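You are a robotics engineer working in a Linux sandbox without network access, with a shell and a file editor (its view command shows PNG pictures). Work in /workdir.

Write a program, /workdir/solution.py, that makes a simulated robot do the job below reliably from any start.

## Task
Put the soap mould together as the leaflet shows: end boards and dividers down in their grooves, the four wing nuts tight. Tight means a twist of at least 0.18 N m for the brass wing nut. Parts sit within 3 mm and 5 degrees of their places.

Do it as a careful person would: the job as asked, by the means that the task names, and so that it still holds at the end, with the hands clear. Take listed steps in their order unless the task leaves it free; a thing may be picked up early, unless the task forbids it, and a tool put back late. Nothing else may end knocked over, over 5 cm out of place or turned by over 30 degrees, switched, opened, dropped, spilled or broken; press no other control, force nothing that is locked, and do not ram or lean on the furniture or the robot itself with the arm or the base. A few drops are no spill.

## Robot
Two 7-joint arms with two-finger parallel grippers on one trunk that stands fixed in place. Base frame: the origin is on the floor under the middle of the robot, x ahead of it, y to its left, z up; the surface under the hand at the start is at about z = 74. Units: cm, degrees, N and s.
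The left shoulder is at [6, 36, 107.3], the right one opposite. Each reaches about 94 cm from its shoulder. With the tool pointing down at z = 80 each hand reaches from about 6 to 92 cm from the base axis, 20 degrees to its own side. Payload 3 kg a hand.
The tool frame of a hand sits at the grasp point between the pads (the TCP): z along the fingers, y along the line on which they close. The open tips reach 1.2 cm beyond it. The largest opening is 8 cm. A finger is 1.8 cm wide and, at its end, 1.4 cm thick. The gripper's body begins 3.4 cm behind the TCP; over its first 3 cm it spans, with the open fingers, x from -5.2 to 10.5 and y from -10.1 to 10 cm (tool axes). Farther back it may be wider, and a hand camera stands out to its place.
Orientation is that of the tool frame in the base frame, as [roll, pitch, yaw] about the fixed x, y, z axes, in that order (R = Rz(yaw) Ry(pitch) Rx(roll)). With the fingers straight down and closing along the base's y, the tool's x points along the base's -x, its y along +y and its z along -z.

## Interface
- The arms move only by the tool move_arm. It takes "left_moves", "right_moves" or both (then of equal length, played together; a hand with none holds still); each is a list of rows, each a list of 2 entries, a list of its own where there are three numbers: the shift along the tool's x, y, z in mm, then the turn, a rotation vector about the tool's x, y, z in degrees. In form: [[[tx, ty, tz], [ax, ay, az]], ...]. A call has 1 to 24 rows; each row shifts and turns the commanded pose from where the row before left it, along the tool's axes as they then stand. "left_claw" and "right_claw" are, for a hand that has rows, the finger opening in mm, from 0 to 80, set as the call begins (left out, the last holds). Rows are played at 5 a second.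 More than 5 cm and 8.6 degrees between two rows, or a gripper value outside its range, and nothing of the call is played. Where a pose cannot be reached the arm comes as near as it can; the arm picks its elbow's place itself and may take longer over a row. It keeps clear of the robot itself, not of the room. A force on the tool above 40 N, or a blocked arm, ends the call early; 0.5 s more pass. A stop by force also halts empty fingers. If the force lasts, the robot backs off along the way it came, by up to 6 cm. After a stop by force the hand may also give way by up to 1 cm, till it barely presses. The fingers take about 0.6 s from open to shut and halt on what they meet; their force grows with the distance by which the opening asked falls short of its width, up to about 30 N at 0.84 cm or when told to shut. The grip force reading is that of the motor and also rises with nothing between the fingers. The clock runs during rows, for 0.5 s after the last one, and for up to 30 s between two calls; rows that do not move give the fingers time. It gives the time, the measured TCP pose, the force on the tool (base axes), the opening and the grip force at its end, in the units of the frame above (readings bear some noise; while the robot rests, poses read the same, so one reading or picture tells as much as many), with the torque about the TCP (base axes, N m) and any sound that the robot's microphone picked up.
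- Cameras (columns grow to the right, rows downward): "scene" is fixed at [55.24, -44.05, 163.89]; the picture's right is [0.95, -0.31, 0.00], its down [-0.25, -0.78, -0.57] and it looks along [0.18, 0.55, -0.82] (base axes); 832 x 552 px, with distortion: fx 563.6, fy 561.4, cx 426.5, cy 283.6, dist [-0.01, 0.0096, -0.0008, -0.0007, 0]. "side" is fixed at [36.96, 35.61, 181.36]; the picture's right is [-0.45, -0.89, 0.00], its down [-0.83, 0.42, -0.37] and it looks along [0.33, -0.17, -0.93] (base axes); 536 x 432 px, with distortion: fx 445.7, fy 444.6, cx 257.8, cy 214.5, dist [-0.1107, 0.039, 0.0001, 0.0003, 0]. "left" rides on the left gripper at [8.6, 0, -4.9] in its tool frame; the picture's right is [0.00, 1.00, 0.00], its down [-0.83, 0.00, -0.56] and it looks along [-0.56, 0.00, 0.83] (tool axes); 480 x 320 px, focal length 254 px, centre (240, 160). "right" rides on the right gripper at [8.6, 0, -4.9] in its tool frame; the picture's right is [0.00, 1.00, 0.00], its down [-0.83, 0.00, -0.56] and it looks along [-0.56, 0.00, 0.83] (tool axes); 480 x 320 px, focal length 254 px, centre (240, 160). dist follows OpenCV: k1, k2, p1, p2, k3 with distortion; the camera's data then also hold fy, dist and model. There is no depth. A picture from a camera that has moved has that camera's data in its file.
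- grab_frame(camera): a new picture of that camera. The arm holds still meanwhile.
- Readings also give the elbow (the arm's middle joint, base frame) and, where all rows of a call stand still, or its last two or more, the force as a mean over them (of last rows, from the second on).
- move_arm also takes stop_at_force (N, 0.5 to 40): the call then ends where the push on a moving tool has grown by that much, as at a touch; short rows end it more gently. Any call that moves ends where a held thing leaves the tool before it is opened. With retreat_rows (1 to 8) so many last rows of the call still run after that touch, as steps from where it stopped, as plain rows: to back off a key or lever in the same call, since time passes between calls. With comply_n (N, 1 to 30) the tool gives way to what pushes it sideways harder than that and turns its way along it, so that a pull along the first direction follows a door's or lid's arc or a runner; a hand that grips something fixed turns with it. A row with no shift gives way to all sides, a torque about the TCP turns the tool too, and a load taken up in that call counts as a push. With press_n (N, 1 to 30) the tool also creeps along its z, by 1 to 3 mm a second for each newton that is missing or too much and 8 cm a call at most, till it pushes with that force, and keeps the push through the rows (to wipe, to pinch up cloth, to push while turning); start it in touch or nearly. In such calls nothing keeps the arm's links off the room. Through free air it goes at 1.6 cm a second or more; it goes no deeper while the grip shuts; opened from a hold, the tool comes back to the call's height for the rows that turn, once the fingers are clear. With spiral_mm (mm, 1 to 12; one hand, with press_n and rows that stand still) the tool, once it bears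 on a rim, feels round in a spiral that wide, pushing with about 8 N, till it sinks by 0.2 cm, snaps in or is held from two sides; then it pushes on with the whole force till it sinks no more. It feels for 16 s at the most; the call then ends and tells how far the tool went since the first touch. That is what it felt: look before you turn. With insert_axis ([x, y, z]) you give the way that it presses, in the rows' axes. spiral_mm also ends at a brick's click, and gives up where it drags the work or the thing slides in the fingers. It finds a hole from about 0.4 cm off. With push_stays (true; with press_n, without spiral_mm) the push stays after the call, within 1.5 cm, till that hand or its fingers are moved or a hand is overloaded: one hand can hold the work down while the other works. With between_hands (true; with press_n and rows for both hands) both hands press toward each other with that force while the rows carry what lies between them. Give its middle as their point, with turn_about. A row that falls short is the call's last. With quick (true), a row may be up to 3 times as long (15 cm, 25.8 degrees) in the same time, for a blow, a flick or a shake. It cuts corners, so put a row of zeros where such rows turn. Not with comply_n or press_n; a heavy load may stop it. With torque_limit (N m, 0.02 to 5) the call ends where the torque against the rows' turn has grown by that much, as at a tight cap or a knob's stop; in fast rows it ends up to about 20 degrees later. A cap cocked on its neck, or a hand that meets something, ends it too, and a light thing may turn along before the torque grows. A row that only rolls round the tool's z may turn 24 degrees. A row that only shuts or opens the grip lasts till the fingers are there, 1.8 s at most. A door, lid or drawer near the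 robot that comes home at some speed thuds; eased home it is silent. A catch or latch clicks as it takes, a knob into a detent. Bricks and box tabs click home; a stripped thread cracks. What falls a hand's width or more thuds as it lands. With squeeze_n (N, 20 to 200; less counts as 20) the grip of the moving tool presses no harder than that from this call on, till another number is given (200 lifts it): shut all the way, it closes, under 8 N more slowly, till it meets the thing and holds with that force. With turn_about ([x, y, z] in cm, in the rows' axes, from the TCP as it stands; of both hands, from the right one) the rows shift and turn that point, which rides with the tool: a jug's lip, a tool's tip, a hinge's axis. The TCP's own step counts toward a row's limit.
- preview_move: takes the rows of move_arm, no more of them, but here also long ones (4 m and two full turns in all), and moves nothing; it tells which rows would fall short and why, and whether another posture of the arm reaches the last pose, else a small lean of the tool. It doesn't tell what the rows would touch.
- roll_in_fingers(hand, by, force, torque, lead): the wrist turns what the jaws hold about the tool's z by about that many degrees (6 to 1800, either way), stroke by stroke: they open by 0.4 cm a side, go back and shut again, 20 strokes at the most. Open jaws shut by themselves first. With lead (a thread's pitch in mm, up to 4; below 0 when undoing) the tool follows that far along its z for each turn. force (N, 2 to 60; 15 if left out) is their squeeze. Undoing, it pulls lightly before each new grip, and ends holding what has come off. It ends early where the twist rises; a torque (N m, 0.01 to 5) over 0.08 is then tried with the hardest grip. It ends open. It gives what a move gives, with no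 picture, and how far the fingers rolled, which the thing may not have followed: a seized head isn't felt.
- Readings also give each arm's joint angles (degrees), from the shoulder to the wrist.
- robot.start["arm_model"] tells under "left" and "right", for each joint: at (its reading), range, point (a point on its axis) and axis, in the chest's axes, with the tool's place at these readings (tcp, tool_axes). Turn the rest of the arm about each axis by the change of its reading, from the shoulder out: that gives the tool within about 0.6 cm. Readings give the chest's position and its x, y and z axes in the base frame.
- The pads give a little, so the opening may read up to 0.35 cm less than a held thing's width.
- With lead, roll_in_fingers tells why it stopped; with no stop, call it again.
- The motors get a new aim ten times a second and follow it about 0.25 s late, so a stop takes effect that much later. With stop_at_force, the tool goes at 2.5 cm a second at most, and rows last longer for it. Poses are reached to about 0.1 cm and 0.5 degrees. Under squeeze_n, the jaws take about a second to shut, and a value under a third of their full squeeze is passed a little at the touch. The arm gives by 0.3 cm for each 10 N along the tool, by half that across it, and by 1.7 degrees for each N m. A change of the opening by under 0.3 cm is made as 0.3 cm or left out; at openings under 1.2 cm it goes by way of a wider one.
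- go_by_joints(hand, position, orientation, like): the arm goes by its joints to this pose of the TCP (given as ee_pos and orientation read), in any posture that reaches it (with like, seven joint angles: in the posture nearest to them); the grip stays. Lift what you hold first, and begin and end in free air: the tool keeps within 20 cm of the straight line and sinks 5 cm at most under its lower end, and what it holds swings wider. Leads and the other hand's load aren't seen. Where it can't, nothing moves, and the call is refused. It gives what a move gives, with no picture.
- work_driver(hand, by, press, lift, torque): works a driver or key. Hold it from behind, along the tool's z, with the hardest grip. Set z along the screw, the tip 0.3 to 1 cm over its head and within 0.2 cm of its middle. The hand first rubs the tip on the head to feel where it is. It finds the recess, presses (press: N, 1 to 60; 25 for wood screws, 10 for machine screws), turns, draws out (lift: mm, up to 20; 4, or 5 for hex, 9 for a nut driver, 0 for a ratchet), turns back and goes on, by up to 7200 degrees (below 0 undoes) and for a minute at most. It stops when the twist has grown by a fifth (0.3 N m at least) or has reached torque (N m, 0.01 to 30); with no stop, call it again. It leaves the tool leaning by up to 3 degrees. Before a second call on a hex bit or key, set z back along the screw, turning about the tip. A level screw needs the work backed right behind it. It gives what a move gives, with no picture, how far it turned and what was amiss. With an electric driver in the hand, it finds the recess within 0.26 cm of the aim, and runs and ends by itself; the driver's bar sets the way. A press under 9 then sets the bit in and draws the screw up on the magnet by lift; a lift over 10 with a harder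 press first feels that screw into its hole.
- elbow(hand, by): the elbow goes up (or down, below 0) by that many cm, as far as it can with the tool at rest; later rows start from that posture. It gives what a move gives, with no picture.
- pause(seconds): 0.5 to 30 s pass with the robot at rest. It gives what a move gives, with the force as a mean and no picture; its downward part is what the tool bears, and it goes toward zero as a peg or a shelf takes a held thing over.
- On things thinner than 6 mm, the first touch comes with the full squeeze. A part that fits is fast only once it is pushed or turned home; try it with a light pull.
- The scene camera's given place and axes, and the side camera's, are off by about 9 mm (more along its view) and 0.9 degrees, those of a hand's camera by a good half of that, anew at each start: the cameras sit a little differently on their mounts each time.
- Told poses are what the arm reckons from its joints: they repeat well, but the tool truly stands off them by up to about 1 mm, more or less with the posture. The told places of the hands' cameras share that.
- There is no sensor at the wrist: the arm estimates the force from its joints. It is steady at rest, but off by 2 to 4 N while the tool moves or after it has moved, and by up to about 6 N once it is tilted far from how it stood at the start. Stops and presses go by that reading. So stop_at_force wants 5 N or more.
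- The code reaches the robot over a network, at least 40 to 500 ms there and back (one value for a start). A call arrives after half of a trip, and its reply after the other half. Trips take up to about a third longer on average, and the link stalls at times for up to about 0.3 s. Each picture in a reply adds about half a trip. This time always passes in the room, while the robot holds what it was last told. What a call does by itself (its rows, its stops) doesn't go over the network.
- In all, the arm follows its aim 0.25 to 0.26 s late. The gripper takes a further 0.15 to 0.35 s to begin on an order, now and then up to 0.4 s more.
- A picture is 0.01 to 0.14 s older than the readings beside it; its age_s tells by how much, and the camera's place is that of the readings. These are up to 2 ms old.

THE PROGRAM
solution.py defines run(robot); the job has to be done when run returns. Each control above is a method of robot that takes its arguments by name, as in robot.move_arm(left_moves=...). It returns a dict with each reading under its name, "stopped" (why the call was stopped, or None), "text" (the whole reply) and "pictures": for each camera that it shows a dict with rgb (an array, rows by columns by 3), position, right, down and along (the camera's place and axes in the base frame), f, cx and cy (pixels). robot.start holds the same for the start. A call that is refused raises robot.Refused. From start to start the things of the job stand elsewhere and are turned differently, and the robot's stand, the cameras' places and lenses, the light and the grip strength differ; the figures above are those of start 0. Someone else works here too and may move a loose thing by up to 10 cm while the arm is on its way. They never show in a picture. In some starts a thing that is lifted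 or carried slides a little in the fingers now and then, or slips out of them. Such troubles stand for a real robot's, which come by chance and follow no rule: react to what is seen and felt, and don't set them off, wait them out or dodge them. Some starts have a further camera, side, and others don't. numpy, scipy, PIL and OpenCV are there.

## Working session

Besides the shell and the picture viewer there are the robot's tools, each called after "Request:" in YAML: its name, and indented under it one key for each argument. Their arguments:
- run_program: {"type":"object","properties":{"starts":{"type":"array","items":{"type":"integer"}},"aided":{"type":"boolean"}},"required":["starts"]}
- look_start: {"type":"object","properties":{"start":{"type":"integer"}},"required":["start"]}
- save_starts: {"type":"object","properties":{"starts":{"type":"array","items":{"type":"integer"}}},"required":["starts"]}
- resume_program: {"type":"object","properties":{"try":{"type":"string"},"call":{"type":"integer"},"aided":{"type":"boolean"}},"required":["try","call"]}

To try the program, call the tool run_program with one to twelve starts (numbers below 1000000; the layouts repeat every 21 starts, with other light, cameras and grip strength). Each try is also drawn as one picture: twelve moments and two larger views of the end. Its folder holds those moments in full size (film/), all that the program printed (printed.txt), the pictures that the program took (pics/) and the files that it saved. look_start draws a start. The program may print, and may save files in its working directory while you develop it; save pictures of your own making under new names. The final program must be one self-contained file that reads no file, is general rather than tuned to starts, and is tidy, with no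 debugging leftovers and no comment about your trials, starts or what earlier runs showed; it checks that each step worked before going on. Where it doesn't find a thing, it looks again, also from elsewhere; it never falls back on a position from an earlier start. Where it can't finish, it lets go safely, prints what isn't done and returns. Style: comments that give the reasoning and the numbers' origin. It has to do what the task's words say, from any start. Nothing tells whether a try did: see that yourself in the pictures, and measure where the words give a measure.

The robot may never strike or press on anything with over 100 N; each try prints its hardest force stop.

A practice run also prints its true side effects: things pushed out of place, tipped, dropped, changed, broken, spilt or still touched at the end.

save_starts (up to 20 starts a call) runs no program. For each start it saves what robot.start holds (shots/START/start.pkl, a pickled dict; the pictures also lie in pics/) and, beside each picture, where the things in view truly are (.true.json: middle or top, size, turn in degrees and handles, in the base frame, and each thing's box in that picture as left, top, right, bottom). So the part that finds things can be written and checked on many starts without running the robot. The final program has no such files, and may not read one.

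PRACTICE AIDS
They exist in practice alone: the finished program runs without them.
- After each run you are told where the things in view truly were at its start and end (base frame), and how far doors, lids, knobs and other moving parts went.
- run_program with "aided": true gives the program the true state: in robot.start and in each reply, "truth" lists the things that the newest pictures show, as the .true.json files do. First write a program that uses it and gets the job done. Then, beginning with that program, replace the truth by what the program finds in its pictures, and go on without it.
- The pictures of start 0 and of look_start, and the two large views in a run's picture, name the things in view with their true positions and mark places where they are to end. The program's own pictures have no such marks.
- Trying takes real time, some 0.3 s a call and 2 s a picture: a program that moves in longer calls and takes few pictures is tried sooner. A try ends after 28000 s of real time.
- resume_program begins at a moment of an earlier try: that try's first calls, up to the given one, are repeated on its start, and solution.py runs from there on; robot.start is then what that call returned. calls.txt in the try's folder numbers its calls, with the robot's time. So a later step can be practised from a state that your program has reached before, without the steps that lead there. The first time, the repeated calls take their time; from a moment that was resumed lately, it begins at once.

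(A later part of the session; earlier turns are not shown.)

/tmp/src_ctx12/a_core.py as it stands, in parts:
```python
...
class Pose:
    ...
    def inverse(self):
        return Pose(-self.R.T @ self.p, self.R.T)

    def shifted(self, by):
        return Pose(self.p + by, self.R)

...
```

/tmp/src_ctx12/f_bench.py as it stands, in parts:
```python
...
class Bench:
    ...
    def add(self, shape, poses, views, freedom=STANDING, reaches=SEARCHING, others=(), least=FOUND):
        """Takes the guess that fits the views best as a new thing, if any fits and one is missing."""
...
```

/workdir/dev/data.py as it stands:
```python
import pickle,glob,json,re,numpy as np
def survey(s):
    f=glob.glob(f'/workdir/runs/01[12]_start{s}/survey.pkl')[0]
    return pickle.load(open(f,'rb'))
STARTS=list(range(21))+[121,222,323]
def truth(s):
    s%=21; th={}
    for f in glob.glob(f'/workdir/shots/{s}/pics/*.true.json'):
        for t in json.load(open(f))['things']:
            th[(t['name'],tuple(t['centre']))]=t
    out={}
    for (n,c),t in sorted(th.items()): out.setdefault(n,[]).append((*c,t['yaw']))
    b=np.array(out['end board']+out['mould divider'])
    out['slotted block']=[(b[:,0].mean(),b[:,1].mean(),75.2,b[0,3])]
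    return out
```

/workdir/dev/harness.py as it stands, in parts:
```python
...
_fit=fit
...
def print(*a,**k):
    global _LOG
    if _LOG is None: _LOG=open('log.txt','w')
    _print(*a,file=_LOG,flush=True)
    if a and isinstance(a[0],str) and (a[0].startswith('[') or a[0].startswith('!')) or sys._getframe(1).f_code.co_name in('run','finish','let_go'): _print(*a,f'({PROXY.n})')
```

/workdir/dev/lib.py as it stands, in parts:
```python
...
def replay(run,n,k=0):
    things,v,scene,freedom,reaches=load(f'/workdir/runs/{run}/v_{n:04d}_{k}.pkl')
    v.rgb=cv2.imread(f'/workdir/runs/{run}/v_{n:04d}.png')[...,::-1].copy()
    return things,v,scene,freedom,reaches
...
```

View /tmp/a.png

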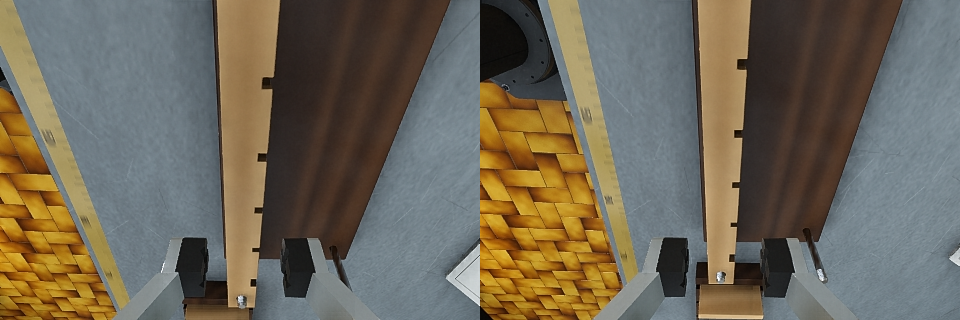

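```bash
cd /workdir; dev/lg 066_start1035 152 166 170; grep "^survey" runs/066_start1035/log.txt | cut -c1-330 | head -2; echo; dev/lg 066_start1040 246 258 170; echo; dev/lg 066_start1040 506 514 170;  grep "^survey" runs/066_start1040/log.txt | cut -c1-520 | sed -n '4,7p'
```

```text
152 t258.1 l m<line_up n2 p[69.25 4.53 86.45] e[-0.05 0.02 0.02] F[-0.2 0.7 -3.9] Tz-0.11 o2.4
 fit side held share 0.90 [-0.06 -0.01 4.45] r[-0.12 0.03 179.94] d[-0. -0.01 0.01] [-0. 0.09 0.01]
 slid side [0.01 0.01 0.03] [-0.01 -0.01 0.01] [-0. 0.09 0.01]
 fit side held share 0.90 [-0.03 0. 4.41] r[-0.14 0.07 179.95] d[-0. 0. 0.] [-0.05 -0.01 -0.05]
 fit base+1 share 0.48 [64.54 4.38 74.] r[0. 0. -87.94] d[-0.03 -0.01 -0.] [0. 0. 0.05]
 line_up [0.15 0.06 0.05]
154 t259.4 l m<line_up n2 p[69.23 4.53 86.34] e[-0.08 -0.03 -0.06] F[0.6 1.1 -4.] Tz-0.17 o2.4
 fit side held share 0.90 [-0.06 -0.01 4.44] r[-0.16 0.03 179.93] d[0. -0. 0.] [-0. 0.06 0.01]
 slid side [0. 0. 0.02] [-0. -0. 0.] [-0. 0.06 0.01]
 fit side held share 0.90 [-0.03 0. 4.41] r[-0.14 0.08 179.95] d[-0. 0. 0.] [-0.05 -0.01 -0.05]
 fit base+1 share 0.47 [64.53 4.37 74.] r[0. 0. -87.98] d[-0.01 -0.01 -0.01] [0. 0. -0.04]
 line_up [0.01 0.03 0.05]
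157 t266.9 l enter<insert n30 p[69.36 4.47 86.1] e[0.06 -0.09 0.6] F[2.2 -0.9 7.4] Tz-0.34 o2.4
 fit side held share 0.90 [-0.05 -0.01 4.45] r[0.07 0.03 179.95] d[0.01 -0.01 0.02] [-0.01 0.22 0.02]
 slid side [0.01 0.01 0.07] [-0.01 -0.01 0.02] [-0.01 0.22 0.02]
 fit side held share 0.90 [-0.03 0. 4.4] r[-0.14 0.06 179.92] d[-0. 0. 0.] [-0.04 -0.01 -0.08]
 sunk [0.26 0.27]
159 t268.6 l m<insert n4 p[69.27 4.59 86.75] e[-0.04 0.03 -0.05] F[2.5 1.5 -3.1] Tz-0.29 o2.4
 fit side held share 0.90 [-0.06 -0.01 4.44] r[-0.14 0.03 179.93] d[0. -0. 0.] [-0. 0.08 0.01]
 slid side [0.01 0.01 0.02] [-0.01 -0. 0.] [-0. 0.08 0.01]
 fit side held share 0.90 [-0.03 0. 4.41] r[-0.14 0.07 179.93] d[-0. 0. 0.] [-0.04 -0.01 -0.07]
 fit base+1 share 0.51 [64.55 4.36 73.99] r[0. 0. -88.01] d[0.02 -0.01 -0.01] [0. 0. -0.02]
 line_up [0.1 0.04 0.35]
161 t269.9 l m<line_up n2 p[69.26 4.56 86.48] e[-0.02 0.03 0.02] F[2.2 1.2 -2.9] Tz-0.3 o2.4
 fit side held share 0.90 [-0.05 -0.01 4.44] r[-0.09 0.03 179.93] d[0.01 -0. 0.01] [-0. 0.11 0.01]
 slid side [0.01 0.01 0.03] [-0. -0. 0.01] [-0. 0.11 0.01]
 fit side held share 0.90 [-0.03 0. 4.41] r[-0.14 0.08 179.93] d[-0. 0. 0.] [-0.05 -0.01 -0.07]
 fit base+1 share 0.45 [64.53 4.35 73.99] r[0. 0. -87.98] d[-0.03 -0.01 -0.] [0. 0. 0.03]
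 line_up [0.12 0.05 0.11]
163 t271.2 l m<line_up n2 p[69.2 4.52 86.3] e[-0.03 0.02 -0.05] F[0.5 -0.6 -3.1] Tz-0.26 o2.4
 fit side held share 0.90 [-0.06 -0.01 4.43] r[-0.2 0.03 179.92] d[0. -0. -0.01] [-0. 0.04 0.]
 slid side [0. 0. 0.02] [-0. -0. -0.01] [-0. 0.04 0.]
 fit side held share 0.90 [-0.03 0. 4.4] r[-0.14 0.07 179.94] d[-0. 0. 0.] [-0.04 -0.01 -0.06]
 fit base+1 share 0.41 [64.53 4.34 73.98] r[0. 0. -87.97] d[-0. -0.01 -0.01] [0. 0. 0.01]
Looking again: the base is not where it was.
== let_go 164 t=271.2 []
166 t276.1 l t<let_go n18 p[73.41 52.45 80.89] e[-0.08 -0.03 -0.05] F[0.7 -0.7 -3.3] Tz-0.13 o2.4
survey 43 took 8.7 [('base', None, [85.5, 9.0, 77.9]), ('slotted block', None, [79.1, -21.8, 75.2]), ('end board', None, [83.0, -31.0, 77.4]), ('divider', None, [81.4, -27.3, 78.3]), ('divider', None, [79.8, -23.6, 78.3]), ('divider', None, [78.2, -20.0, 78.3]), ('divider', None, [76.6, -16.3, 78.3]), ('end board', None, [75.0, 
survey 210 took 7.4 [('base', None, [64.5, 6.1, 77.9]), ('side', 0, [59.9, 5.9, 78.4]), ('slotted block', None, [79.1, -21.8, 75.2]), ('end board', None, [83.0, -31.0, 77.4]), ('divider', None, [81.4, -27.3, 78.3]), ('divider', None, [79.8, -23.6, 78.3]), ('divider', None, [78.2, -19.9, 78.3]), ('divider', None, [76.6, -16.3, 78

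 base [62.14 3.54 73.98] [0.91 0.55 0.91]
survey 253 took 19.8 [('base', None, [62.1, 3.5, 77.8]), ('side', 1, [57.4, 3.5, 78.4]), ('slotted block', None, [82.1, -29.2, 75.2]), ('end board', None, [83.6, -39.0, 7
== mount_sides 253 t=450.9 []
== right_side 253 t=450.9 ['side']
== take 253 t=450.9 ['left', 'side']
254 t477.1 l t<close_on n12 p[72.42 41.06 86.18] e[-0.04 0. 0.05] F[-4.4 -0.6 -2.6] Tz0.08 o6.41
255 t478.5 l t<close_on n3 p[72.48 41.03 81.71] e[0.02 -0.03 0.04] F[-2.7 0.6 -1.1] Tz0.2 o6.41
 fit side share 0.00 [72.48 43.66 75.21] r[90.78 -0.37 -0.25] d[0. 0. 0.] [0. 0. 0.]
Looking again: the side is not where it was.
== let_go 256 t=478.5 []
258 t481.3 l m<let_go n7 p[72.46 41.06 91.79] e[-0.04 0.01 -0.01] F[-2.7 1.6 -2.2] Tz0.13 o6.41

507 t926.7 r grip<release n4 p[71.48 -20.07 75.33] e[0.03 0.08 -0.01] F[-3.7 -0.9 -0.9] Tz-0.07 o4.67
508 t928.3 r m<release n4 p[71.47 -20.16 82.23] e[0.02 -0.01 -0.11] F[-2.1 -0.8 -2.1] Tz-0.16 o4.67
== insert_board 508 t=928.3 []
== move_board 508 t=928.3 ['divider']
== take 508 t=928.3 ['right', 'divider']
509 t930.6 r t<close_on n7 p[71.54 -19.98 81.3] e[0.07 0.02 -0.03] F[-1. -1.4 1.] Tz0.07 o4.67
 fit divider share 0.92 [68.06 -14.9 74.14] r[93.52 -49.96 92.91] d[0.02 0.06 -0.04] [0. 0. -0.57]
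511 t932.0 r m<close_on n1 p[71.43 -19.91 79.26] e[-0.02 0.06 -0.02] F[0.6 -1.6 0.6] Tz0.07 o4.67
512 t934.5 r m<lower n9 p[71.55 -19.9 75.63] e[0.11 0.07 0.35] F[-2.9 -0.1 6.2] Tz-0.08 o4.67
Looking again: the right hand met something at [71.6 -19.9 75.6].
== let_go 512 t=934.5 []
survey 253 took 19.8 [('base', None, [62.1, 3.5, 77.8]), ('side', 1, [57.4, 3.5, 78.4]), ('slotted block', None, [82.1, -29.2, 75.2]), ('end board', None, [83.6, -39.0, 77.3]), ('divider', None, [82.9, -35.0, 78.2]), ('divider', None, [82.3, -31.1, 78.3]), ('divider', None, [81.6, -27.2, 78.3]), ('divider', None, [81.0, -23.2, 78.3]), ('end board', None, [80.4, -19.3, 77.4]), ('side', None, [72.5, 41.1, 75.2]), ('wing nut', None, [75.4, 21.9, 74.6]), ('wing nut', None, [87.3, -5.0, 74.6]), ('wing nut', None, [88.9,
survey 299 took 19.3 [('base', None, [62.1, 3.5, 77.9]), ('side', 1, [57.4, 3.5, 78.4]), ('slotted block', None, [82.1, -29.2, 75.2]), ('end board', None, [83.6, -39.0, 77.3]), ('divider', None, [82.9, -35.0, 78.3]), ('divider', None, [82.3, -31.1, 78.2]), ('divider', None, [81.7, -27.1, 78.2]), ('divider', None, [81.0, -23.2, 78.3]), ('end board', None, [80.4, -19.3, 77.4]), ('side', None, [70.0, 35.3, 75.2]), ('wing nut', None, [75.4, 21.9, 74.6]), ('wing nut', None, [87.3, -5.0, 74.6]), ('wing nut', None, [89.0,
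survey 468 took 12.8 [('base', None, [62.1, 3.6, 77.9]), ('side', 0, [66.8, 3.6, 78.4]), ('side', 1, [57.4, 3.5, 78.4]), ('divider', 1, [62.2, -2.4, 79.3]), ('end board', 0, [62.2, -6.7, 78.4]), ('end board', 5, [62.0, 13.8, 78.4]), ('slotted block', None, [82.1, -29.3, 75.2]), ('divider', None, [81.7, -27.3, 78.2]), ('divider', None, [81.0, -23.3, 78.3]), ('wing nut', None, [75.4, 21.9, 74.6]), ('wing nut', None, [87.3, -5.0, 74.6]), ('wing nut', None, [89.0, 22.6, 74.6]), ('wing nut', None, [80.0, 28.6, 75.1]), (
survey 555 took 12.7 [('base', None, [60.4, 8.6, 77.9]), ('side', 0, [65.1, 8.5, 78.4]), ('side', 1, [55.7, 8.6, 78.3]), ('divider', 1, [60.4, 2.6, 79.2]), ('end board', 0, [60.3, -1.7, 78.3]), ('end board', 5, [60.5, 18.9, 78.4]), ('slotted block', None, [82.1, -29.3, 75.2]), ('divider', None, [81.7, -27.3, 78.2]), ('divider', None, [81.1, -23.3, 78.2]), ('wing nut', None, [75.4, 21.9, 74.6]), ('wing nut', None, [87.3, -5.0, 74.7]), ('wing nut', None, [88.9, 22.5, 74.6]), ('wing nut', None, [80.0, 28.6, 75.1]), ('
```

```bash
cd /workdir; dev/lg 066_start1035 112 151 150 | grep -v "slid \|held share"; grep -n "STILL_THERE\|FOUND\|SEARCHING\|TRACKING" src/*.py | cut -c1-190
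```

```text
113 t201.0 l t<put_down n27 p[77.98 36.4 85.76] e[-0.07 -0.04 -0.01] F[1. 0.1 -2.3] Tz-0.19 o3.72
115 t203.8 l t<put_down n5 p[77.98 36.43 77.53] e[-0.07 -0.01 -0.04] F[2.1 0.8 -2.] Tz-0.2 o3.72
117 t205.9 l m<lower n6 p[77.99 36.41 75.64] e[-0.06 -0.02 0.08] F[1.8 0.9 0.6] Tz-0.12 o3.72
119 t207.8 l grip<release n4 p[77.98 36.41 75.54] e[-0.07 -0.02 -0.02] F[1.9 0.2 -2.2] Tz-0.14 o4.83
120 t209.2 l m<release n4 p[77.94 36.44 82.48] e[-0.11 0.01 -0.08] F[1.6 0.4 -3.2] Tz-0.17 o4.83
 fit wing nut share 1.00 [77.91 35.34 75.03] r[65.92 -3.97 -6.12] d[-0.09 0.13 0.] [0. 0. -6.9]
 fit wing nut share 0.53 [77.96 35.28 74.75] r[-20.1 -128.15 -118.69] d[-0.04 0.15 -0.03] [0. -0. -5.82]
 fit wing nut share 0.43 [77.89 35.25 74.76] r[-2.79 123.02 110.8] d[-0.11 0.12 -0.01] [0. -0. -9.4]
 fit wing nut share 0.37 [78.06 36.59 76.03] r[0. -0. -5.62] d[0.06 0.41 -0.02] [0. 0. -5.62]
 fit wing nut share 0.47 [78.04 35.99 73.99] r[0. 0. 176.28] d[0.04 -0.18 -0.01] [0. 0. -3.72]
== slide 121 t=209.2 ['left']
123 t220.1 l t<close_on n35 p[72.97 15. 86.36] e[-0.08 0.02 0.] F[0.8 1.6 -1.8] Tz0.02 o3.24
 fit base+1 share 0.94 [74.69 10.59 74.07] r[-0. -0. -159.71] d[0.02 0.02 0.01] [0. 0. 0.02]
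125 t221.1 l m<close_on n1 p[73.02 15.05 84.41] e[-0.04 0.04 0.04] F[0.4 0.5 -0.7] Tz-0.1 o3.24
126 t223.5 l m<lower n9 p[72.97 15.01 80.39] e[-0.09 0. 0.02] F[2.4 1.4 -0.8] Tz-0.03 o3.24
127 t225.7 l grip<close_on n6 p[72.97 14.99 80.43] e[-0.09 -0.01 0.06] F[2.1 1.1 -0.5] Tz0.01 o2.4
128 t228.7 l slide<g n8 p[69.15 10.67 80.33] e[-0.01 -0.04 0.03] F[1.1 0.2 -1.5] Tz-0.54 o2.55
 fit base+1 share 1.00 [72.73 7.71 74.09] r[-0. -0. -137.26] d[0.12 0.23 0.09] [0. 0. -4.76]
130 t231.1 l slide<g n8 p[62.02 8.09 80.37] e[-0.02 0.05 0.07] F[3.3 2.8 -0.9] Tz-0.67 o2.52
 fit base+1 share 0.94 [66.76 8.06 74.05] r[-0. -0. -103.98] d[0.11 0.8 0.05] [0. 0. -3.68]
132 t232.8 l slide<g n4 p[59.91 4.42 80.3] e[-0.07 0.03 -0.] F[0.5 2.5 -1.7] Tz-0.15 o2.4
 fit base+1 share 0.64 [64.57 4.51 74.03] r[0. 0. -88.25] d[-0.03 -0.06 0.03] [0. 0. -0.25]
134 t235.6 l grip<slide n4 p[59.92 4.41 80.28] e[-0.05 0.01 -0.02] F[0.1 0. -1.4] Tz0.04 o3.21
135 t237.0 l m<slide n4 p[59.95 4.41 88.27] e[-0.02 0.01 -0.03] F[1. 2.3 -2.8] Tz-0.01 o3.21
 fit base+1 share 0.59 [64.59 4.45 74.06] r[0. 0. -88.21] d[0.02 -0.06 0.03] [0. 0. 0.03]
== take 136 t=237.0 ['left', 'side']
137 t240.9 l t<close_on n15 p[73.5 52.49 84.42] e[-0.05 -0. -0.08] F[-0.1 1.6 -0.9] Tz-0.14 o3.6
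 fit side share 1.00 [73.51 52.47 74.03] r[0. 0. 179.5] d[-0.03 -0.02 0.03] [0. 0. -0.04]
139 t242.1 l m<close_on n1 p[73.43 52.45 82.51] e[-0.08 -0.02 -0.02] F[1.3 1.2 -2.3] Tz-0.13 o3.6
140 t244.5 l m<lower n9 p[73.48 52.47 78.53] e[-0.03 -0. -0.] F[1. 0.2 -3.] Tz-0.11 o3.6
141 t246.7 l grip<close_on n6 p[73.46 52.5 78.42] e[-0.05 0.03 -0.11] F[0.8 1.2 -2.8] Tz-0.05 o2.4
== insert 142 t=246.7 ['left', 1]
143 t251.1 l t<over_mould n18 p[69.23 4.61 88.34] e[-0.06 -0. -0.02] F[1. 1.8 -3.7] Tz-0.21 o2.4
 fit base+1 share 0.48 [64.58 4.43 74.05] r[0. 0. -88.] d[-0.01 -0.02 -0.01] [0. 0. 0.21]
 fit base+1 share 0.50 [64.58 4.41 74.03] r[0. 0. -88.01] d[-0. -0.02 -0.02] [0. 0. -0.01]
 line_up [0.04 0.05 1.92]
146 t252.6 l m<line_up n2 p[69.25 4.61 86.42] e[-0.07 0.04 -0.05] F[0.3 0.9 -5.] Tz-0.13 o2.4
 fit base+1 share 0.47 [64.55 4.39 74.02] r[0. 0. -88.01] d[-0.03 -0.02 -0.01] [0. 0. -0.]
 line_up [0.02 0.01 0.05]
148 t255.1 l enter<insert n8 p[69.29 4.61 86.12] e[-0.02 0.04 0.57] F[-3.2 2.9 6.6] Tz-0.17 o2.4
 sunk [0.31 0.26]
150 t256.8 l m<insert n4 p[69.29 4.62 86.86] e[-0.02 0.05 0.] F[1.3 1.3 -3.7] Tz-0.28 o2.4
 fit base+1 share 0.51 [64.57 4.38 74.01] r[0. 0. -88.] d[0.02 -0.01 -0.01] [0. 0. 0.02]
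 line_up [0.04 0.06 0.46]
src/e_find.py:182:SEARCHING, TRACKING = (1.5, 0.8, 0.4, 0.2), (0.5, 0.25, 0.15)
src/e_find.py:185:def fit(things, views, scene, freedom=STANDING, reaches=TRACKING):
src/f_bench.py:5:FOUND = 0.62
src/f_bench.py:7:STILL_THERE = 0.45
src/f_bench.py:125:    def add(self, shape, poses, views, freedom=STANDING, reaches=SEARCHING, others=(), least=FOUND):
src/f_bench.py:154:            shares = [fit(group, views, self.things, reaches=SEARCHING) for group in groups]
src/f_bench.py:156:            if max(shares) > FOUND:
src/f_bench.py:187:                    if found := self.add(board.shape, [board.pose], views, IN_SLOT, SEARCHING[1:], others):
src/f_bench.py:198:            least = STILL_THERE if any(thing.shape is shape and thing.seat == k for thing in before) else FOUND
src/f_bench.py:199:            self.add(shape, [self.base.pose @ pose for pose in poses], views, SEATED, SEARCHING[2:], others, least)
src/f_bench.py:263:        return poses and self.add(shape, poses, views, ANYHOW, least=STILL_THERE if shape is SIDE else FOUND)
src/h_job.py:99:        share = fit(things, [view or arm.look()], self.bench.scene(arm.name), freedom, SEARCHING[1:])
src/h_job.py:100:        if share > (STILL_THERE if things[0].pose.near(poses[0], 0.4, 3.0) else FOUND):
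```

```bash
cd /workdir; cat src/e_find.py
```

```text
# ---------------------------------------------------------------- finding the parts
def evidence(views, material, z, grid, hidden_by=()):
    """From -1 to 1 for each cell: do the views show that material there, at height z?"""
    points, channel = grid.points(z), MATERIALS.index(material)
    total = 0
    for view in views:
        image = np.ascontiguousarray(view.materials[..., [channel, -1]])
        for thing in hidden_by:
            for corners in thing.shape.corners:
                pixels = view.project(thing.seen_from(view)(corners))
                cv2.fillConvexPoly(image, cv2.convexHull(np.round(pixels).astype(np.int32)), (0, 0))
        total = total + view.sample(image, points)
    return np.float32((2 * total[..., 0] - total[..., 1]) / (total[..., 1] + 0.1))


def coverage(views, material, points):
    """The share of these points at which the views show that material."""
    total = sum(view.sample(view.materials[..., [MATERIALS.index(material), -1]], points[None]).sum((0, 1))
                for view in views)
    return total[0] / (total[1] + 0.1)


def candidates(solids, place, seen, grid, band, yaws, count):
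    """The best places on a map for the outline of some solids, as (score, pose); scores go up to 1.

    The material should fill the outline and be missing from a band around it.
    """
    corners = np.concatenate(solids)
    radius = int((np.linalg.norm(place(0, 0, 0)(corners)[:, :2], axis=1).max() + band) / grid.cell) + 2
    best, best_yaw = np.full(grid.shape, -np.inf), np.zeros(grid.shape)
    for yaw in yaws:
        fine = np.zeros((4 * (2 * radius + 1),) * 2, np.uint8)
        for solid in solids:
            cells = 4 * (place(0, 0, yaw)(solid)[:, 1::-1] / grid.cell + radius + 0.5) - 0.5
            cv2.fillConvexPoly(fine, cv2.convexHull(np.round(cells).astype(np.int32)), 1)
        away = cv2.distanceTransform(1 - fine, cv2.DIST_L2, 3) * grid.cell / 4
        around = np.float32((away > 0.25 * band) & (away < band))
        kernel = cv2.resize(np.float32(0.6 * fine / fine.sum() - 0.4 * around / around.sum()),
                            (2 * radius + 1,) * 2, interpolation=cv2.INTER_AREA) * 16
        score = cv2.filter2D(seen, -1, kernel, borderType=cv2.BORDER_CONSTANT)
        best_yaw[score > best] = yaw
        best = np.maximum(best, score)
    found = []
    for _ in range(count):
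        index = np.unravel_index(best.argmax(), grid.shape)
        pose = place(*grid.xy[index], best_yaw[index])
        found.append((best[index], pose))
        # The next place has to lie clear of this one.
        local = pose.inverse()(grid.points(pose(corners)[:, 2].mean()))
        best[np.linalg.norm(local - np.clip(local, corners.min(0), corners.max(0)), axis=-1) < band] = -np.inf
    return found


def resembles(colours, shape):
    """How well colours go with a board at all, and whether they are too light for anything but a divider."""
    red, green, blue = np.moveaxis(colours, -1, 0)
    light, yellow = colours.mean(-1), (green - blue) / (red + 0.1)
    if shape is not DIVIDER:
        return np.array([ramp(yellow, 0.14, 0.19) * ramp(yellow, 0.42, 0.36) * ramp(light, 0.25, 0.35)] * 2)
    grey = ramp((red - blue) / (red + blue + 0.01), 0.22, 0.16) * ramp(light, 0.25, 0.4)
    return np.array([grey, grey * ramp(light, 1.25, 1.45)])


def unexplained(views, shape, scene, points, known_ground):
    """For each of a 3D array of places, the views that show a board's colour there where the
    scene has none, less twice those that show another colour."""
    total, flat = 0, points.reshape(len(points), -1, 3)
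    for view in views:
        camera = view.pose
        rays = view.rays(np.stack(np.meshgrid(*map(np.arange, view.size)), -1)[::2, ::2]) @ camera.R.T
        depth, look = cast(camera.p, rays.reshape(-1, 3), [(thing.shape, thing.pose) for thing in scene])
        depth, look = depth.reshape(rays.shape[:2]), np.nan_to_num(look[:, :3], nan=1.9).reshape(rays.shape)
        seen = resembles(cv2.GaussianBlur(view.colours, (0, 0), 0.8)[::2, ::2], shape)
        new = (seen * (1 - resembles(look, shape))).max(0) * known_ground(camera.p + rays * depth[..., None])
        image = np.dstack([(new - 2 * (1 - seen[0])) * view.clear[::2, ::2], depth]).astype(np.float32)
        votes, met = np.moveaxis(cv2.remap(image, np.float32(view.project(flat) / 2), None, cv2.INTER_LINEAR), -1, 0)
        ahead = (flat - camera.p) @ camera.R[:, 2]
        total = total + votes * (ahead > 3) * (ahead < met + 0.3)
    return total.reshape(points.shape[:-1])


def plate_poses(shape, votes, corner, cell, count=8):
    """The poses at which a board gathers most votes, by letting random guesses breed."""
    rng, middle = np.random.default_rng(0), shape.middle
    # Points on its middle plane, and 6 mm beyond its edges.
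    _, first, second = np.diag(shape.high - shape.low + 1.2)[np.argsort(shape.high - shape.low)]
    points = patch(middle - (first + second) / 2, first, second, 0.9)
    inner = np.any([(points @ planes[:, :3].T + planes[:, 3] < 0).all(1) for planes in shape.planes], 0)
    around = np.clip(votes, 0, None)

    def score(p, R):
        index = np.moveaxis((p[:, None] + (points - middle) @ R.transpose(0, 2, 1) - corner) / cell, -1, 0)
        return (ndimage.map_coordinates(votes, index[..., inner], order=1, cval=-4).mean(1)
                - 0.3 * ndimage.map_coordinates(around, index[..., ~inner], order=1).mean(1))
    weight = around.ravel() ** 3 + 1e-9
    drawn = rng.choice(votes.size, 20000, p=weight / weight.sum())
    p = corner + cell * np.transpose(np.unravel_index(drawn, votes.shape))
    R = Rotation.random(len(p), random_state=0).as_matrix()
    best = np.argsort(-score(p, R))[:150]
    p, R = p[best], R[best]
    for size in np.geomspace(1.0, 0.1, 24):
        steps = size * rng.normal(size=(len(p), 30, 6)) * (np.arange(30) > 0)[:, None]
        p = (p[:, None] + 0.7 * steps[..., :3]).reshape(-1, 3)
        R = turn(14 * steps[..., 3:].reshape(-1, 3)) @ np.repeat(R, 30, 0)
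        scores = score(p, R).reshape(-1, 30)
        best = scores.argmax(1) + 30 * np.arange(len(scores))
        p, R = p[best], R[best]
    poses, taken = [], []
    for k in np.argsort(-scores.max(1)):
        pose = Pose(p[k] - R[k] @ middle, R[k])
        outline = pose(np.concatenate(shape.corners))
        distinct = all(cdist(outline, other).min(1).max() > 1.2 for other in taken)
        if distinct and len(poses) < count and scores[k].max() > 0.15:
            poses.append(pose)
            taken.append(outline)
    return poses


def edge_offsets(view, thing, scene, reach):
    """Where the picture shows the model's edges, within `reach` cm of where they are expected.

    Returns the edge points that should show, their offsets in pixels (nan if none
    was found) and how each offset grows as its point shifts in the base frame.
    """
    camera, pose = view.pose, thing.seen_from(view)
    points = pose(thing.shape.points)
    pixels, depth = view.project(points), camera.inverse()(points)[:, 2]
    along = view.project(points + 0.01 * thing.shape.tangents @ pose.R.T) - pixels
    column, row = np.clip(np.round(pixels).astype(int), 0, view.size - 1).T
    index = np.flatnonzero((depth > 3) & (pixels > 3).all(1) & (pixels < view.size - 4).all(1)
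                           & view.clear[row, column] & (np.linalg.norm(along, axis=1) * depth > 0.002 * view.f))
    pixels, depth, along = pixels[index], depth[index], unit(along[index])
    across = along[:, ::-1] * [-1, 1]

    # An edge counts if nothing hides it and the models promise a clean step in colour across it.
    beside = view.rays(pixels + np.array([-1.5, -0.2, 0.2, 1.5])[:, None, None] * across) @ camera.R.T
    met, looks = cast(camera.p, beside.reshape(-1, 3), [(t.shape, t.seen_from(view)) for t in scene])
    met, looks = met.reshape(4, -1)[1:3] - depth, looks.reshape(4, -1, 4)
    step, wide = looks[2] - looks[1], looks[3] - looks[0]
    size, cue = np.linalg.norm(step[:, :3], axis=1), unit(step[:, :3])
    # Brass is dull or dazzling by turns; its cue is the yellow beyond that of the background.
    brass = np.abs(step[:, 3]) > 0.5
    red, green, blue, _ = np.where(step[:, 3:] > 0, looks[1], looks[2]).T
    cue[brass] = (step[:, 3:] * np.c_[(blue - green) / red, np.ones_like(red), -np.ones_like(red)])[brass]
    size[brass] = 0.25
    # The hand's shadow changes the looks of what it holds, and a side on its end stands
    # against the room, so there any step will do.
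    shaded = bool(thing.holder) and thing.shape is not NUT or thing.on_end
    useful = ((met.max(0) > -0.15) & (met.min(0) > -0.6) & (met.min(0) < 0.6)
              & (brass | (size > (0.15 if shaded else 0.6))) & (np.linalg.norm(step - wide, axis=1) < 0.5 * size))
    index, pixels, depth, along, across, size, cue = (
        a[useful] for a in (index, pixels, depth, along, across, size, cue))
    if not len(index):
        return index, np.zeros(0), np.zeros((0, 3))

    span = np.clip(reach * view.f / depth, 2.5, 30)
    shifts = np.arange(-int(2 * span.max()) - 6, int(2 * span.max()) + 7) / 2
    line = pixels[:, None] + shifts[:, None] * across[:, None]
    profile = sum(cv2.remap(view.colours, np.float32(line + k * along[:, None]), None, cv2.INTER_CUBIC,
                            borderMode=cv2.BORDER_REPLICATE) for k in (-1, 0, 1)) / 3
    slope = 2 * ndimage.gaussian_filter1d(profile, 1.8, axis=1, order=1)
    slope = np.linalg.norm(slope, axis=2) if shaded else np.einsum('nkc,nc->nk', slope, cue)
    # Blur spreads a step over 3 to 5 pixels; a slope of a third of that still counts.
    least = 0.025 if shaded else 0.08 * size[:, None]
    is_peak = (slope == ndimage.maximum_filter1d(slope, 3, axis=1)) & (slope > least)
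    merit = is_peak * slope * np.clip(1 - (shifts / span[:, None]) ** 2, 0, 1)
    rows, peak = np.arange(len(index)), np.clip(merit.argmax(1), 1, len(shifts) - 2)
    offsets = shifts[peak] + vertex(*(slope[rows, peak + k] for k in (-1, 0, 1))) / 2
    offsets[merit.max(1) <= 0] = np.nan
    sight = view.rays(pixels)[:, :2]
    growth = np.c_[across, -(across * sight).sum(1)] * (view.f / depth)[:, None]
    return index, offsets, growth @ camera.R.T


# How far a thing may be off in x, y, z and about these axes, in the frame that its pose is given in.
STANDING = (1.0, 1.0, 0.05, 0.0, 0.0, 6.0)
SEATED = (0.2, 0.2, 0.3, 0.5, 0.5, 3.0)
ANYHOW = (1.0, 1.0, 1.0, 15.0, 15.0, 15.0)
IN_SLOT = (0.5, 0.5, 0.05, 0.5, 0.5, 2.0)
SEARCHING, TRACKING = (1.5, 0.8, 0.4, 0.2), (0.5, 0.25, 0.15)


def fit(things, views, scene, freedom=STANDING, reaches=TRACKING):
    """Moves the things, as one, till their edges meet those in the views.

    Returns the share of the expected edge points that are then met.
    """
    first = things[0]
    scene = [t for t in scene if t not in things] + things
    scale = np.r_[freedom[:3], np.radians(freedom[3:])]
    moved, share = np.zeros(6), 0.0
    for reach in reaches:
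        # A held thing pivots between the pads.
        pivot = np.zeros(3) if first.holder else first.middle
        rows, offsets = [], []
        for view, thing in itertools.product(views, things):
            index, offset, growth = edge_offsets(view, thing, scene, reach)
            growth = growth @ view.tool.R if first.holder else growth
            rows.append(np.c_[growth, np.cross(thing.pose(thing.shape.points[index]) - pivot, growth)])
            offsets.append(offset)
        rows, offsets = np.concatenate(rows), np.concatenate(offsets)
        found = np.isfinite(offsets)
        if found.sum() < 8:
            return 0.0
        J, offsets, step = rows[found] * scale, offsets[found], np.zeros(6)
        for tolerance in np.geomspace(max(1.0, np.median(np.abs(offsets)) * 2), 0.7, 6):
            weight = 1 / (1 + ((offsets - J @ step) / tolerance) ** 2)
            step = np.linalg.solve(J.T @ (weight[:, None] * J) + np.eye(6), J.T @ (weight * offsets) - moved)
        moved += step
        R = turn(np.degrees((step * scale)[3:]))
        for thing in things:
            thing.pose = Pose(pivot + (step * scale)[:3] - R @ pivot, R) @ thing.pose
        # An edge is met within a pixel and a half, or within a mm where that is more.
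        slack = np.maximum(1.5, 0.1 * np.linalg.norm(rows[found, :3], axis=1))
        share = (np.abs(offsets - J @ step) < slack).sum() / max(len(found), 20)
    return share
```

```bash
cd /workdir; cat src/f_bench.py
```

```text
# ---------------------------------------------------------------- what stands where
# The share of met edges is 0.8 or more for a part that is there, and mostly under 0.5 for a wrong guess.
FOUND = 0.62
# Less will do for a part that turns out to be just where it was; an empty place gives under 0.3.
STILL_THERE = 0.45
HALF_TURN = Pose.flat(0, 0, 0, 180)
PARTS = {BASE: 1, BLOCK: 1, SIDE: 2, END: 2, DIVIDER: 4, NUT: 4}
STUDS = np.array([[x, y, STUD_HEIGHT] for x in (-STUD_X, STUD_X) for y in (-STUD_Y, STUD_Y)])


def standing(x, y, yaw):
    return Pose.flat(x, y, TABLE, yaw)


def upside_down(shape):
    return Pose([0, 0, shape.high[2]], turn([0, 180, 0]))


def side_seat(k):
    """In the base's frame; the grooves face inward."""
    return Pose.flat(0, (-STUD_Y, STUD_Y)[k], BASE_SIZE[2], 180 * k)


def board_seat(k):
    return Pose([GROOVE_X[k], 0, BASE_SIZE[2]])


def nut_seats(k):
    """A nut may point any way on its stud, and be up to 7 mm short of the rim."""
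    return [Pose.flat(*STUDS[k, :2], RIM - TABLE + 0.2, yaw) for yaw in range(0, 180, 15)]


def slot(k):
    return Pose([SLOT_X[k], 0, SLOT_FLOOR])


def circle_points(radius):
    return np.insert(circle(0, 0, radius), 2, 0, axis=1)


class Bench:
    """The table and the things on it."""

    def __init__(self):
        self.coarse, self.fine = Grid(0.5), Grid(0.2)
        self.things = []
        self.front = self.right = self.left = self.backdrop = None

    def all(self, shape):
        return [thing for thing in self.things if thing.shape is shape]

    def loose(self, shape):
        return [thing for thing in self.all(shape) if thing.seat is None]

    def seated(self, shape):
        return {thing.seat: thing for thing in self.all(shape) if thing.seat is not None}

    def missing(self, shape):
        return PARTS[shape] - len(self.all(shape))

    def at(self, pose):
        return any(np.linalg.norm(thing.pose.p - pose.p) < 1.5 for thing in self.things)

    @property
    def base(self):
        return next(iter(self.all(BASE)), None)

    @property
    def block(self):
        return next(iter(self.all(BLOCK)), None)

    @property
    def state(self):
        """The base's x, y and yaw."""
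        return np.append(self.base.pose.p[:2], self.base.pose.yaw)

    @property
    def skyline(self):
        """The top of the tallest thing in the work area, which as a rule is a divider in the mould."""
        return max([TAB_TOP] + [solid[:, 2].max() for thing in self.scene() for solid in thing.solids()])

    def scene(self, holder=None):
        return [t for t in self.things if t.holder in (None, holder)]

    def mould(self):
        """The base and what has been put on it."""
        return [self.base] + [t for t in self.things if t.seat is not None]

    def rack(self):
        """The block and the boards that are still in it."""
        return self.all(BLOCK) + [t for t in self.things if t.racked]

    def inside(self, xy):
        """How far a place lies inside the table's edges."""
        x, y = xy[..., 0], xy[..., 1]
        return np.minimum.reduce([x - self.front, y - self.right, self.left - y])

    def find_table(self, views):
        """Its edges, where the grey top gives way to the orange floor, and the things along its back."""
        grid = self.fine
        filled = evidence(views, 'filled', TABLE, grid)
        xs, ys = grid.xy[:, 0, 0], grid.xy[0, :, 1]
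        bare_rows = np.median(filled[:, np.abs(ys - 5) < 45], axis=1) < -0.5
        self.front = xs[bare_rows.argmax()]
        strip = filled[(xs > self.front + 3) & (xs < self.front + 18)]
        bare_columns = ndimage.binary_opening(np.percentile(strip, 30, axis=0) < -0.8, np.ones(10))
        self.right, self.left = ys[bare_columns][[0, -1]]
        # The leaflet leans back by 30 degrees from its white lower edge; the job's parts end at about x = 90.
        white = ndimage.binary_opening(evidence(views, 'board top', TABLE, grid) > 0, np.ones((3, 30)))
        behind = np.maximum.accumulate(white & (grid.xy[..., 0] > 88), axis=0)
        behind = ndimage.binary_dilation(behind, np.ones((5, 15))) | (grid.xy[..., 0] > 106)
        self.backdrop = TABLE + np.minimum(behind * 1.5 + behind.cumsum(0) * grid.cell / np.tan(np.radians(30)), 28)

    def places(self, views, material, z, shape, place, yaws, count):
        """Where a shape may be, going by where its material shows at height z."""
        grid = self.coarse if shape.high[0] > 10 else self.fine
        seen = evidence(views, material, z, grid, self.scene())
        # A side may stand out over the table's edge; the yellow tape along that edge would pass for brass.
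        seen = np.where(self.inside(grid.xy) > {SIDE: -3.0, NUT: 2.8}.get(shape, 0.0), seen, np.float32(0))
        found = candidates(shape.corners, place, seen, grid, 1.0 if shape is NUT else 1.5, yaws, count)
        return [pose for score, pose in found if score > 0.25]

    def add(self, shape, poses, views, freedom=STANDING, reaches=SEARCHING, others=(), least=FOUND):
        """Takes the guess that fits the views best as a new thing, if any fits and one is missing."""
        if not self.missing(shape):
            return None
        things = [Thing(shape, pose) for pose in poses]
        shares = [fit([thing], views, self.scene() + list(others), freedom, reaches) for thing in things]
        best = things[np.argmax(shares)]
        print('  add', shape.name, best.middle, np.round(shares, 2))  # DEV
        if max(shares) < least or any(np.linalg.norm(t.middle - best.middle) < 1.5 for t in self.things):
            return None
        self.things.append(best)
        return best

    def locate_mould(self, views, mould):
        """Moves the base, and what was on it when last seen, to where the views show it, the same way round."""
        base = mould[0]
        last = base.pose

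        def guesses():
            yield from [last] if last else []
            for z in (TABLE + 1, RIM - 2):
                yield from self.places(views, 'filled', z, BASE, standing, np.arange(0, 180, 2), 3)
        parts = [(thing.shape, last.inverse() @ thing.pose) for thing in mould[1:]]
        # A side may have got on to its studs unnoticed.
        builds = [parts] + [parts + [(SIDE, side_seat(k))] for k in (0, 1) if last and len(parts) < 2]
        for pose in guesses():
            if last and abs(wrap(pose.yaw - last.yaw)) > 90:
                pose = pose @ HALF_TURN
            groups = [[Thing(BASE, pose)] + [Thing(shape, pose @ place) for shape, place in build] for build in builds]
            shares = [fit(group, views, self.things, reaches=SEARCHING) for group in groups]
            print('  base', pose.p, np.round(shares, 2))  # DEV
            if max(shares) > FOUND:
                base.pose = last or Pose()
                return place_together(mould, groups[np.argmax(shares)][0].pose)
        raise Failed('the base was not found')

    def follow_mould(self, views, holder):
        """Finds the mould again while a hand holds a part."""
        known, mould = self.things, self.mould()
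        self.things = [thing for thing in known if thing.holder == holder]
        try:
            self.locate_mould(views, mould)
        finally:
            self.things = known

    def find_block(self, views, last):
        """The light tops of its boards give it away; with few of them left, its own outline does."""
        def boards(pose):
            return [Thing(shape, pose @ slot(k)) for k, shape in enumerate(BOARDS)]

        def guesses():
            yield from [last] if last else []
            seen = evidence(views, 'board top', TABLE + SLOT_FLOOR + END_SIZE[2], self.fine, self.scene())
            seen[self.inside(self.fine.xy) <= 0] = 0
            solids = [board.solids()[0] for board in boards(Pose())]
            yield from (pose for _, pose in candidates(solids, standing, seen, self.fine, 1.5, np.arange(0, 180, 3), 3))
            yield from self.places(views, 'filled', TABLE + 1.5, BLOCK, standing, np.arange(0, 180, 2), 5)
        for pose in guesses():
            if block := self.add(BLOCK, [pose], views, others=boards(pose)):
                every = boards(block.pose)
                for board in every:
                    others = [b for b in every if b is not board and not self.at(b.pose)]
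                    if found := self.add(board.shape, [board.pose], views, IN_SLOT, SEARCHING[1:], others):
                        found.racked = True
                return

    def find_seated(self, views, shape, seats, before):
        """Parts of this shape in their seats, which are given by their numbers in the base's frame.

        `before` is what was on the base when it was last seen.
        """
        others = [thing for thing in before if shape is SIDE and thing.shape is not SIDE]
        for k, poses in seats.items():
            least = STILL_THERE if any(thing.shape is shape and thing.seat == k for thing in before) else FOUND
            self.add(shape, [self.base.pose @ pose for pose in poses], views, SEATED, SEARCHING[2:], others, least)
            for thing in self.loose(shape):
                if self.sits(thing, k):
                    thing.seat = k

    def sits(self, thing, k, within=0.28):
        """Whether a part is down in that seat; the task allows 3 mm. A nut need only be on its stud."""
        place = self.base.pose.inverse() @ thing.pose
        if thing.shape is NUT:
            return np.linalg.norm(place.p[:2] - STUDS[k, :2]) < 0.4 and place.lean < 8
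        seat = side_seat(k) if thing.shape is SIDE else board_seat(k)
        return np.linalg.norm(place.p - seat.p) < within and place.lean < 2.5

    def find_all(self, views):
        """Works out afresh where every part is, whatever has happened to it."""
        mould, last_block = self.mould() if self.base else [Thing(BASE, None)], self.block and self.block.pose
        known, self.things = self.things, []
        if self.front is None:
            self.find_table(views)
        try:
            self.locate_mould(views, mould)
        except Failed:
            self.things = known
            raise
        self.things, pose = mould[:1], mould[0].pose
        rim = np.linspace([-11, -0.3, SIDE_SIZE[2]], [11, -0.3, SIDE_SIZE[2]], 12)
        seats = {k: [side_seat(k)] for k in (0, 1) if coverage(views, 'beech top', (pose @ side_seat(k))(rim)) > 0.5}
        self.find_seated(views, SIDE, seats, mould[1:])
        framed = len(self.mould()) == 3
        grooves = {shape: {k: [board_seat(k)] for k in range(6) if framed and BOARDS[k] is shape}
                   for shape in (DIVIDER, END)}
        for shape, seats in grooves.items():
            self.find_seated(views, shape, seats, mould[1:])
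        if framed:
            brass = [coverage(views, 'brass', pose(stud + circle_points(0.6))) for stud in STUDS]
            self.find_seated(views, NUT, {k: nut_seats(k) for k in range(4) if brass[k] > 0.2}, mould[1:])
        self.find_block(views, last_block)
        if self.missing(SIDE):
            yaws = np.arange(0, 180, 1.5)
            for pose in self.places(views, 'beech top', TABLE + SIDE_SIZE[2], SIDE, standing, yaws, 4):
                # One that fits less well may rest on something, and is left to the wider search.
                self.add(SIDE, [pose, pose @ HALF_TURN], views, least=0.75)
        while self.missing(SIDE) and self.find_fallen(views, SIDE):
            pass
        self.find_nuts(views)
        for shape, seats in grooves.items():
            while self.missing(shape) and self.find_fallen(views, shape):
                # It may have hidden one that is in its grooves.
                self.find_seated(views, shape, seats, mould[1:])

    def find_fallen(self, views, shape):
        """A side or board that lies or leans anyhow, on the table or on the other things."""
        def known_ground(points):
            backdrop = self.backdrop[tuple(np.moveaxis(self.fine.cells(points), -1, 0))]
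            return (self.inside(points) > 0) & (backdrop < TABLE + 0.1)
        grid = self.coarse
        points = np.stack([grid.points(TABLE + z) for z in np.arange(-0.3, 30 if shape is SIDE else 16, grid.cell)], 2)
        votes = unexplained(views, shape, self.scene(), points, known_ground)
        votes[~known_ground(points) | (points[..., 2] < TABLE)] = -2
        poses = plate_poses(shape, votes, points[0, 0, 0], grid.cell)
        # Only a divider has a top, and only a side has two different faces.
        poses = [pose @ upside_down(shape) if shape is not DIVIDER and pose.lean > 90 else pose for pose in poses]
        poses += [pose @ HALF_TURN for pose in poses if shape is SIDE]
        # Grooves that face the table lie in the dark, and a third of the side's edges with them.
        return poses and self.add(shape, poses, views, ANYHOW, least=STILL_THERE if shape is SIDE else FOUND)

    def find_nuts(self, views):
        def guesses():
            yield from self.places(views, 'brass', TABLE + 0.6, NUT, lying_nut, np.arange(0, 360, 12), 8)
            yield from self.places(views, 'brass', TABLE + 1.0, NUT, standing, np.arange(0, 180, 12), 8)
        for pose in guesses() if self.missing(NUT) else ():
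            x, y, _ = Thing(NUT, pose).middle
            self.add(NUT, [lying_nut(x, y, pose.yaw, rest) for rest in NUT_RESTS] + [standing(x, y, pose.yaw)], views)
            if not self.missing(NUT):
                break
```

```bash
cd /workdir; sed -n 1,200p dev/lib.py | grep -n -A12 "def replay" | cut -c1-200; cat runs/06[456]_*/log.txt | grep "fit base" | awk '{for(i=1;i<=NF;i++) if($i=="share") print int($(i+1)*20)/20}' | sort -n | uniq -c | awk '{printf "%s:%s ",$2,$1}'; echo; cat runs/06[456]_*/log.txt | grep "fit side  share" | awk '{for(i=1;i<=NF;i++) if($i=="share") print int($(i+1)*20)/20}' | sort -n | uniq -c | awk '{printf "%s:%s ",$2,$1}'; echo; cat runs/06[456]_*/log.txt | grep "fit slotted" | awk '{for(i=1;i<=NF;i++) if($i=="share") print int($(i+1)*20)/20}' | sort -n | uniq -c | awk '{printf "%s:%s ",$2,$1}'; grep -n -A6 "^def place_together" src/*.py
```

```text
54:def replay(run,n,k=0):
55-    things,v,scene,freedom,reaches=load(f'/workdir/runs/{run}/v_{n:04d}_{k}.pkl')
56-    v.rgb=cv2.imread(f'/workdir/runs/{run}/v_{n:04d}.png')[...,::-1].copy()
57-    return things,v,scene,freedom,reaches
58-def overlay(v,things,scene,z=3,reach=0.2):
59-    im=cv2.resize(v.rgb,None,fx=z,fy=z,interpolation=cv2.INTER_CUBIC)
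60-    for th in things:
61-        i,o,g=edge_offsets(v,th,[x for x in scene if x not in things]+things,reach)
62-        for p,oo in zip(v.project(th.seen_from(v)(th.shape.points[i])),o):
63-            cv2.circle(im,tuple(np.round((p+.5)*z-.5).astype(int)),1,(0,255,0) if abs(oo)<1.5 else (255,0,255),-1)
64-    return im
65-def pstr(p): return f'{p.p} r{turn_vector(p.R if p.R[2,2]>-0.3 else p.R@np.diag([-1.,1,-1]))}'
66-class Dry(Job):
0:4 0.05:1 0.1:4 0.15:6 0.2:5 0.25:3 0.3:3 0.4:2 0.45:7 0.5:5 0.55:3 0.6:8 0.65:18 0.7:43 0.75:90 0.8:180 0.85:325 0.9:435 0.95:144 1:185 
0:1 0.5:1 0.6:2 0.7:10 0.75:65 0.8:181 0.85:147 0.9:135 0.95:320 1:248 
0.7:2 0.75:5 0.8:14 0.85:30 0.9:95 0.95:6 src/d_shapes.py:145:def place_together(things, pose):
src/d_shapes.py-146-    """Gives the first thing this pose; the others keep their places on it."""
src/d_shapes.py-147-    change = pose @ things[0].pose.inverse()
src/d_shapes.py-148-    for thing in things:
src/d_shapes.py-149-        thing.pose = change @ thing.pose
src/d_shapes.py-150-
src/d_shapes.py-151-
```

```bash
cd /workdir; cat > /tmp/t1.py <<'E'
import glob,re,os
rows=[]
for d in sorted(glob.glob('/workdir/runs/06[456]_*')):
    run=os.path.basename(d)
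    for f in sorted(glob.glob(d+'/v_*_*.pkl')):
        n,k=map(int,re.findall(r'v_(\d+)_(\d+)',f)[0])
        rows.append((run,n,k))
# only the fits that the log lists as poor
todo=[]
for d in sorted(glob.glob('/workdir/runs/06[456]_*')):
    run=os.path.basename(d); n=0
    for l in open(d+'/log.txt'):
        m=re.match(r'(\d+) t',l)
        if m: n=int(m[1])
        m=re.match(r'\s+fit (base|side)\S*  share ([\d.]+)',l)
        if m and float(m[2])<0.72: todo.append((run,n,m[1],float(m[2])))
done=set()
for run,n,name,sh in todo:
    for nn in (n+1,n+2):
        for k in range(6):
            if (run,nn,k) in done or not os.path.exists(f'/workdir/runs/{run}/v_{nn:04d}_{k}.pkl'): continue
            things,v,scene,fr,re_=replay(run,nn,k)
            if things[0].shape.name!=name or things[0].holder: continue
            done.add((run,nn,k))
            p0=[t.pose for t in things]; out=[]
            for a in (0,1.5,-1.5,3,-3):
                for t,p in zip(things,p0): t.pose=p.shifted(a*p0[0].R[:,0])
                s=_fit(things,[v],scene,fr,re_); out.append((s,(p0[0].inverse()@things[0].pose).p[0]))
            if out[0][0]<0.72:
                b=max(out)
                if b[0]>out[0][0]+0.04 and b[0]>0.45 or abs(b[1]-out[0][1])>0.2 and b[0]>0.55: print(run[4:],nn,name,len(things),' '.join('%.2f@%.1f'%o for o in out))
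print(len(done))
E
cat dev/py; grep -n "_fit\|^import\|^exec" dev/lib.py | head; timeout 560 dev/py < /tmp/t1.py 2>&1 | tail -40
```

```text
#!/bin/bash
# dev/py : run stdin with lib loaded
cd /workdir; { echo "import sys; sys.path.insert(0,'/workdir/dev'); from lib import *"; cat; } > /tmp/_t$$.py; python3 /tmp/_t$$.py "$@"
1:import glob,sys,time,pickle
5:exec(compile(_src,'/tmp/lib_src.py','exec'))
Traceback (most recent call last):
  File "/tmp/_t5357.py", line 29, in <module>
    s=_fit(things,[v],scene,fr,re_); out.append((s,(p0[0].inverse()@things[0].pose).p[0]))
      ^^^^
NameError: name '_fit' is not defined. Did you mean: 'fit'?
```

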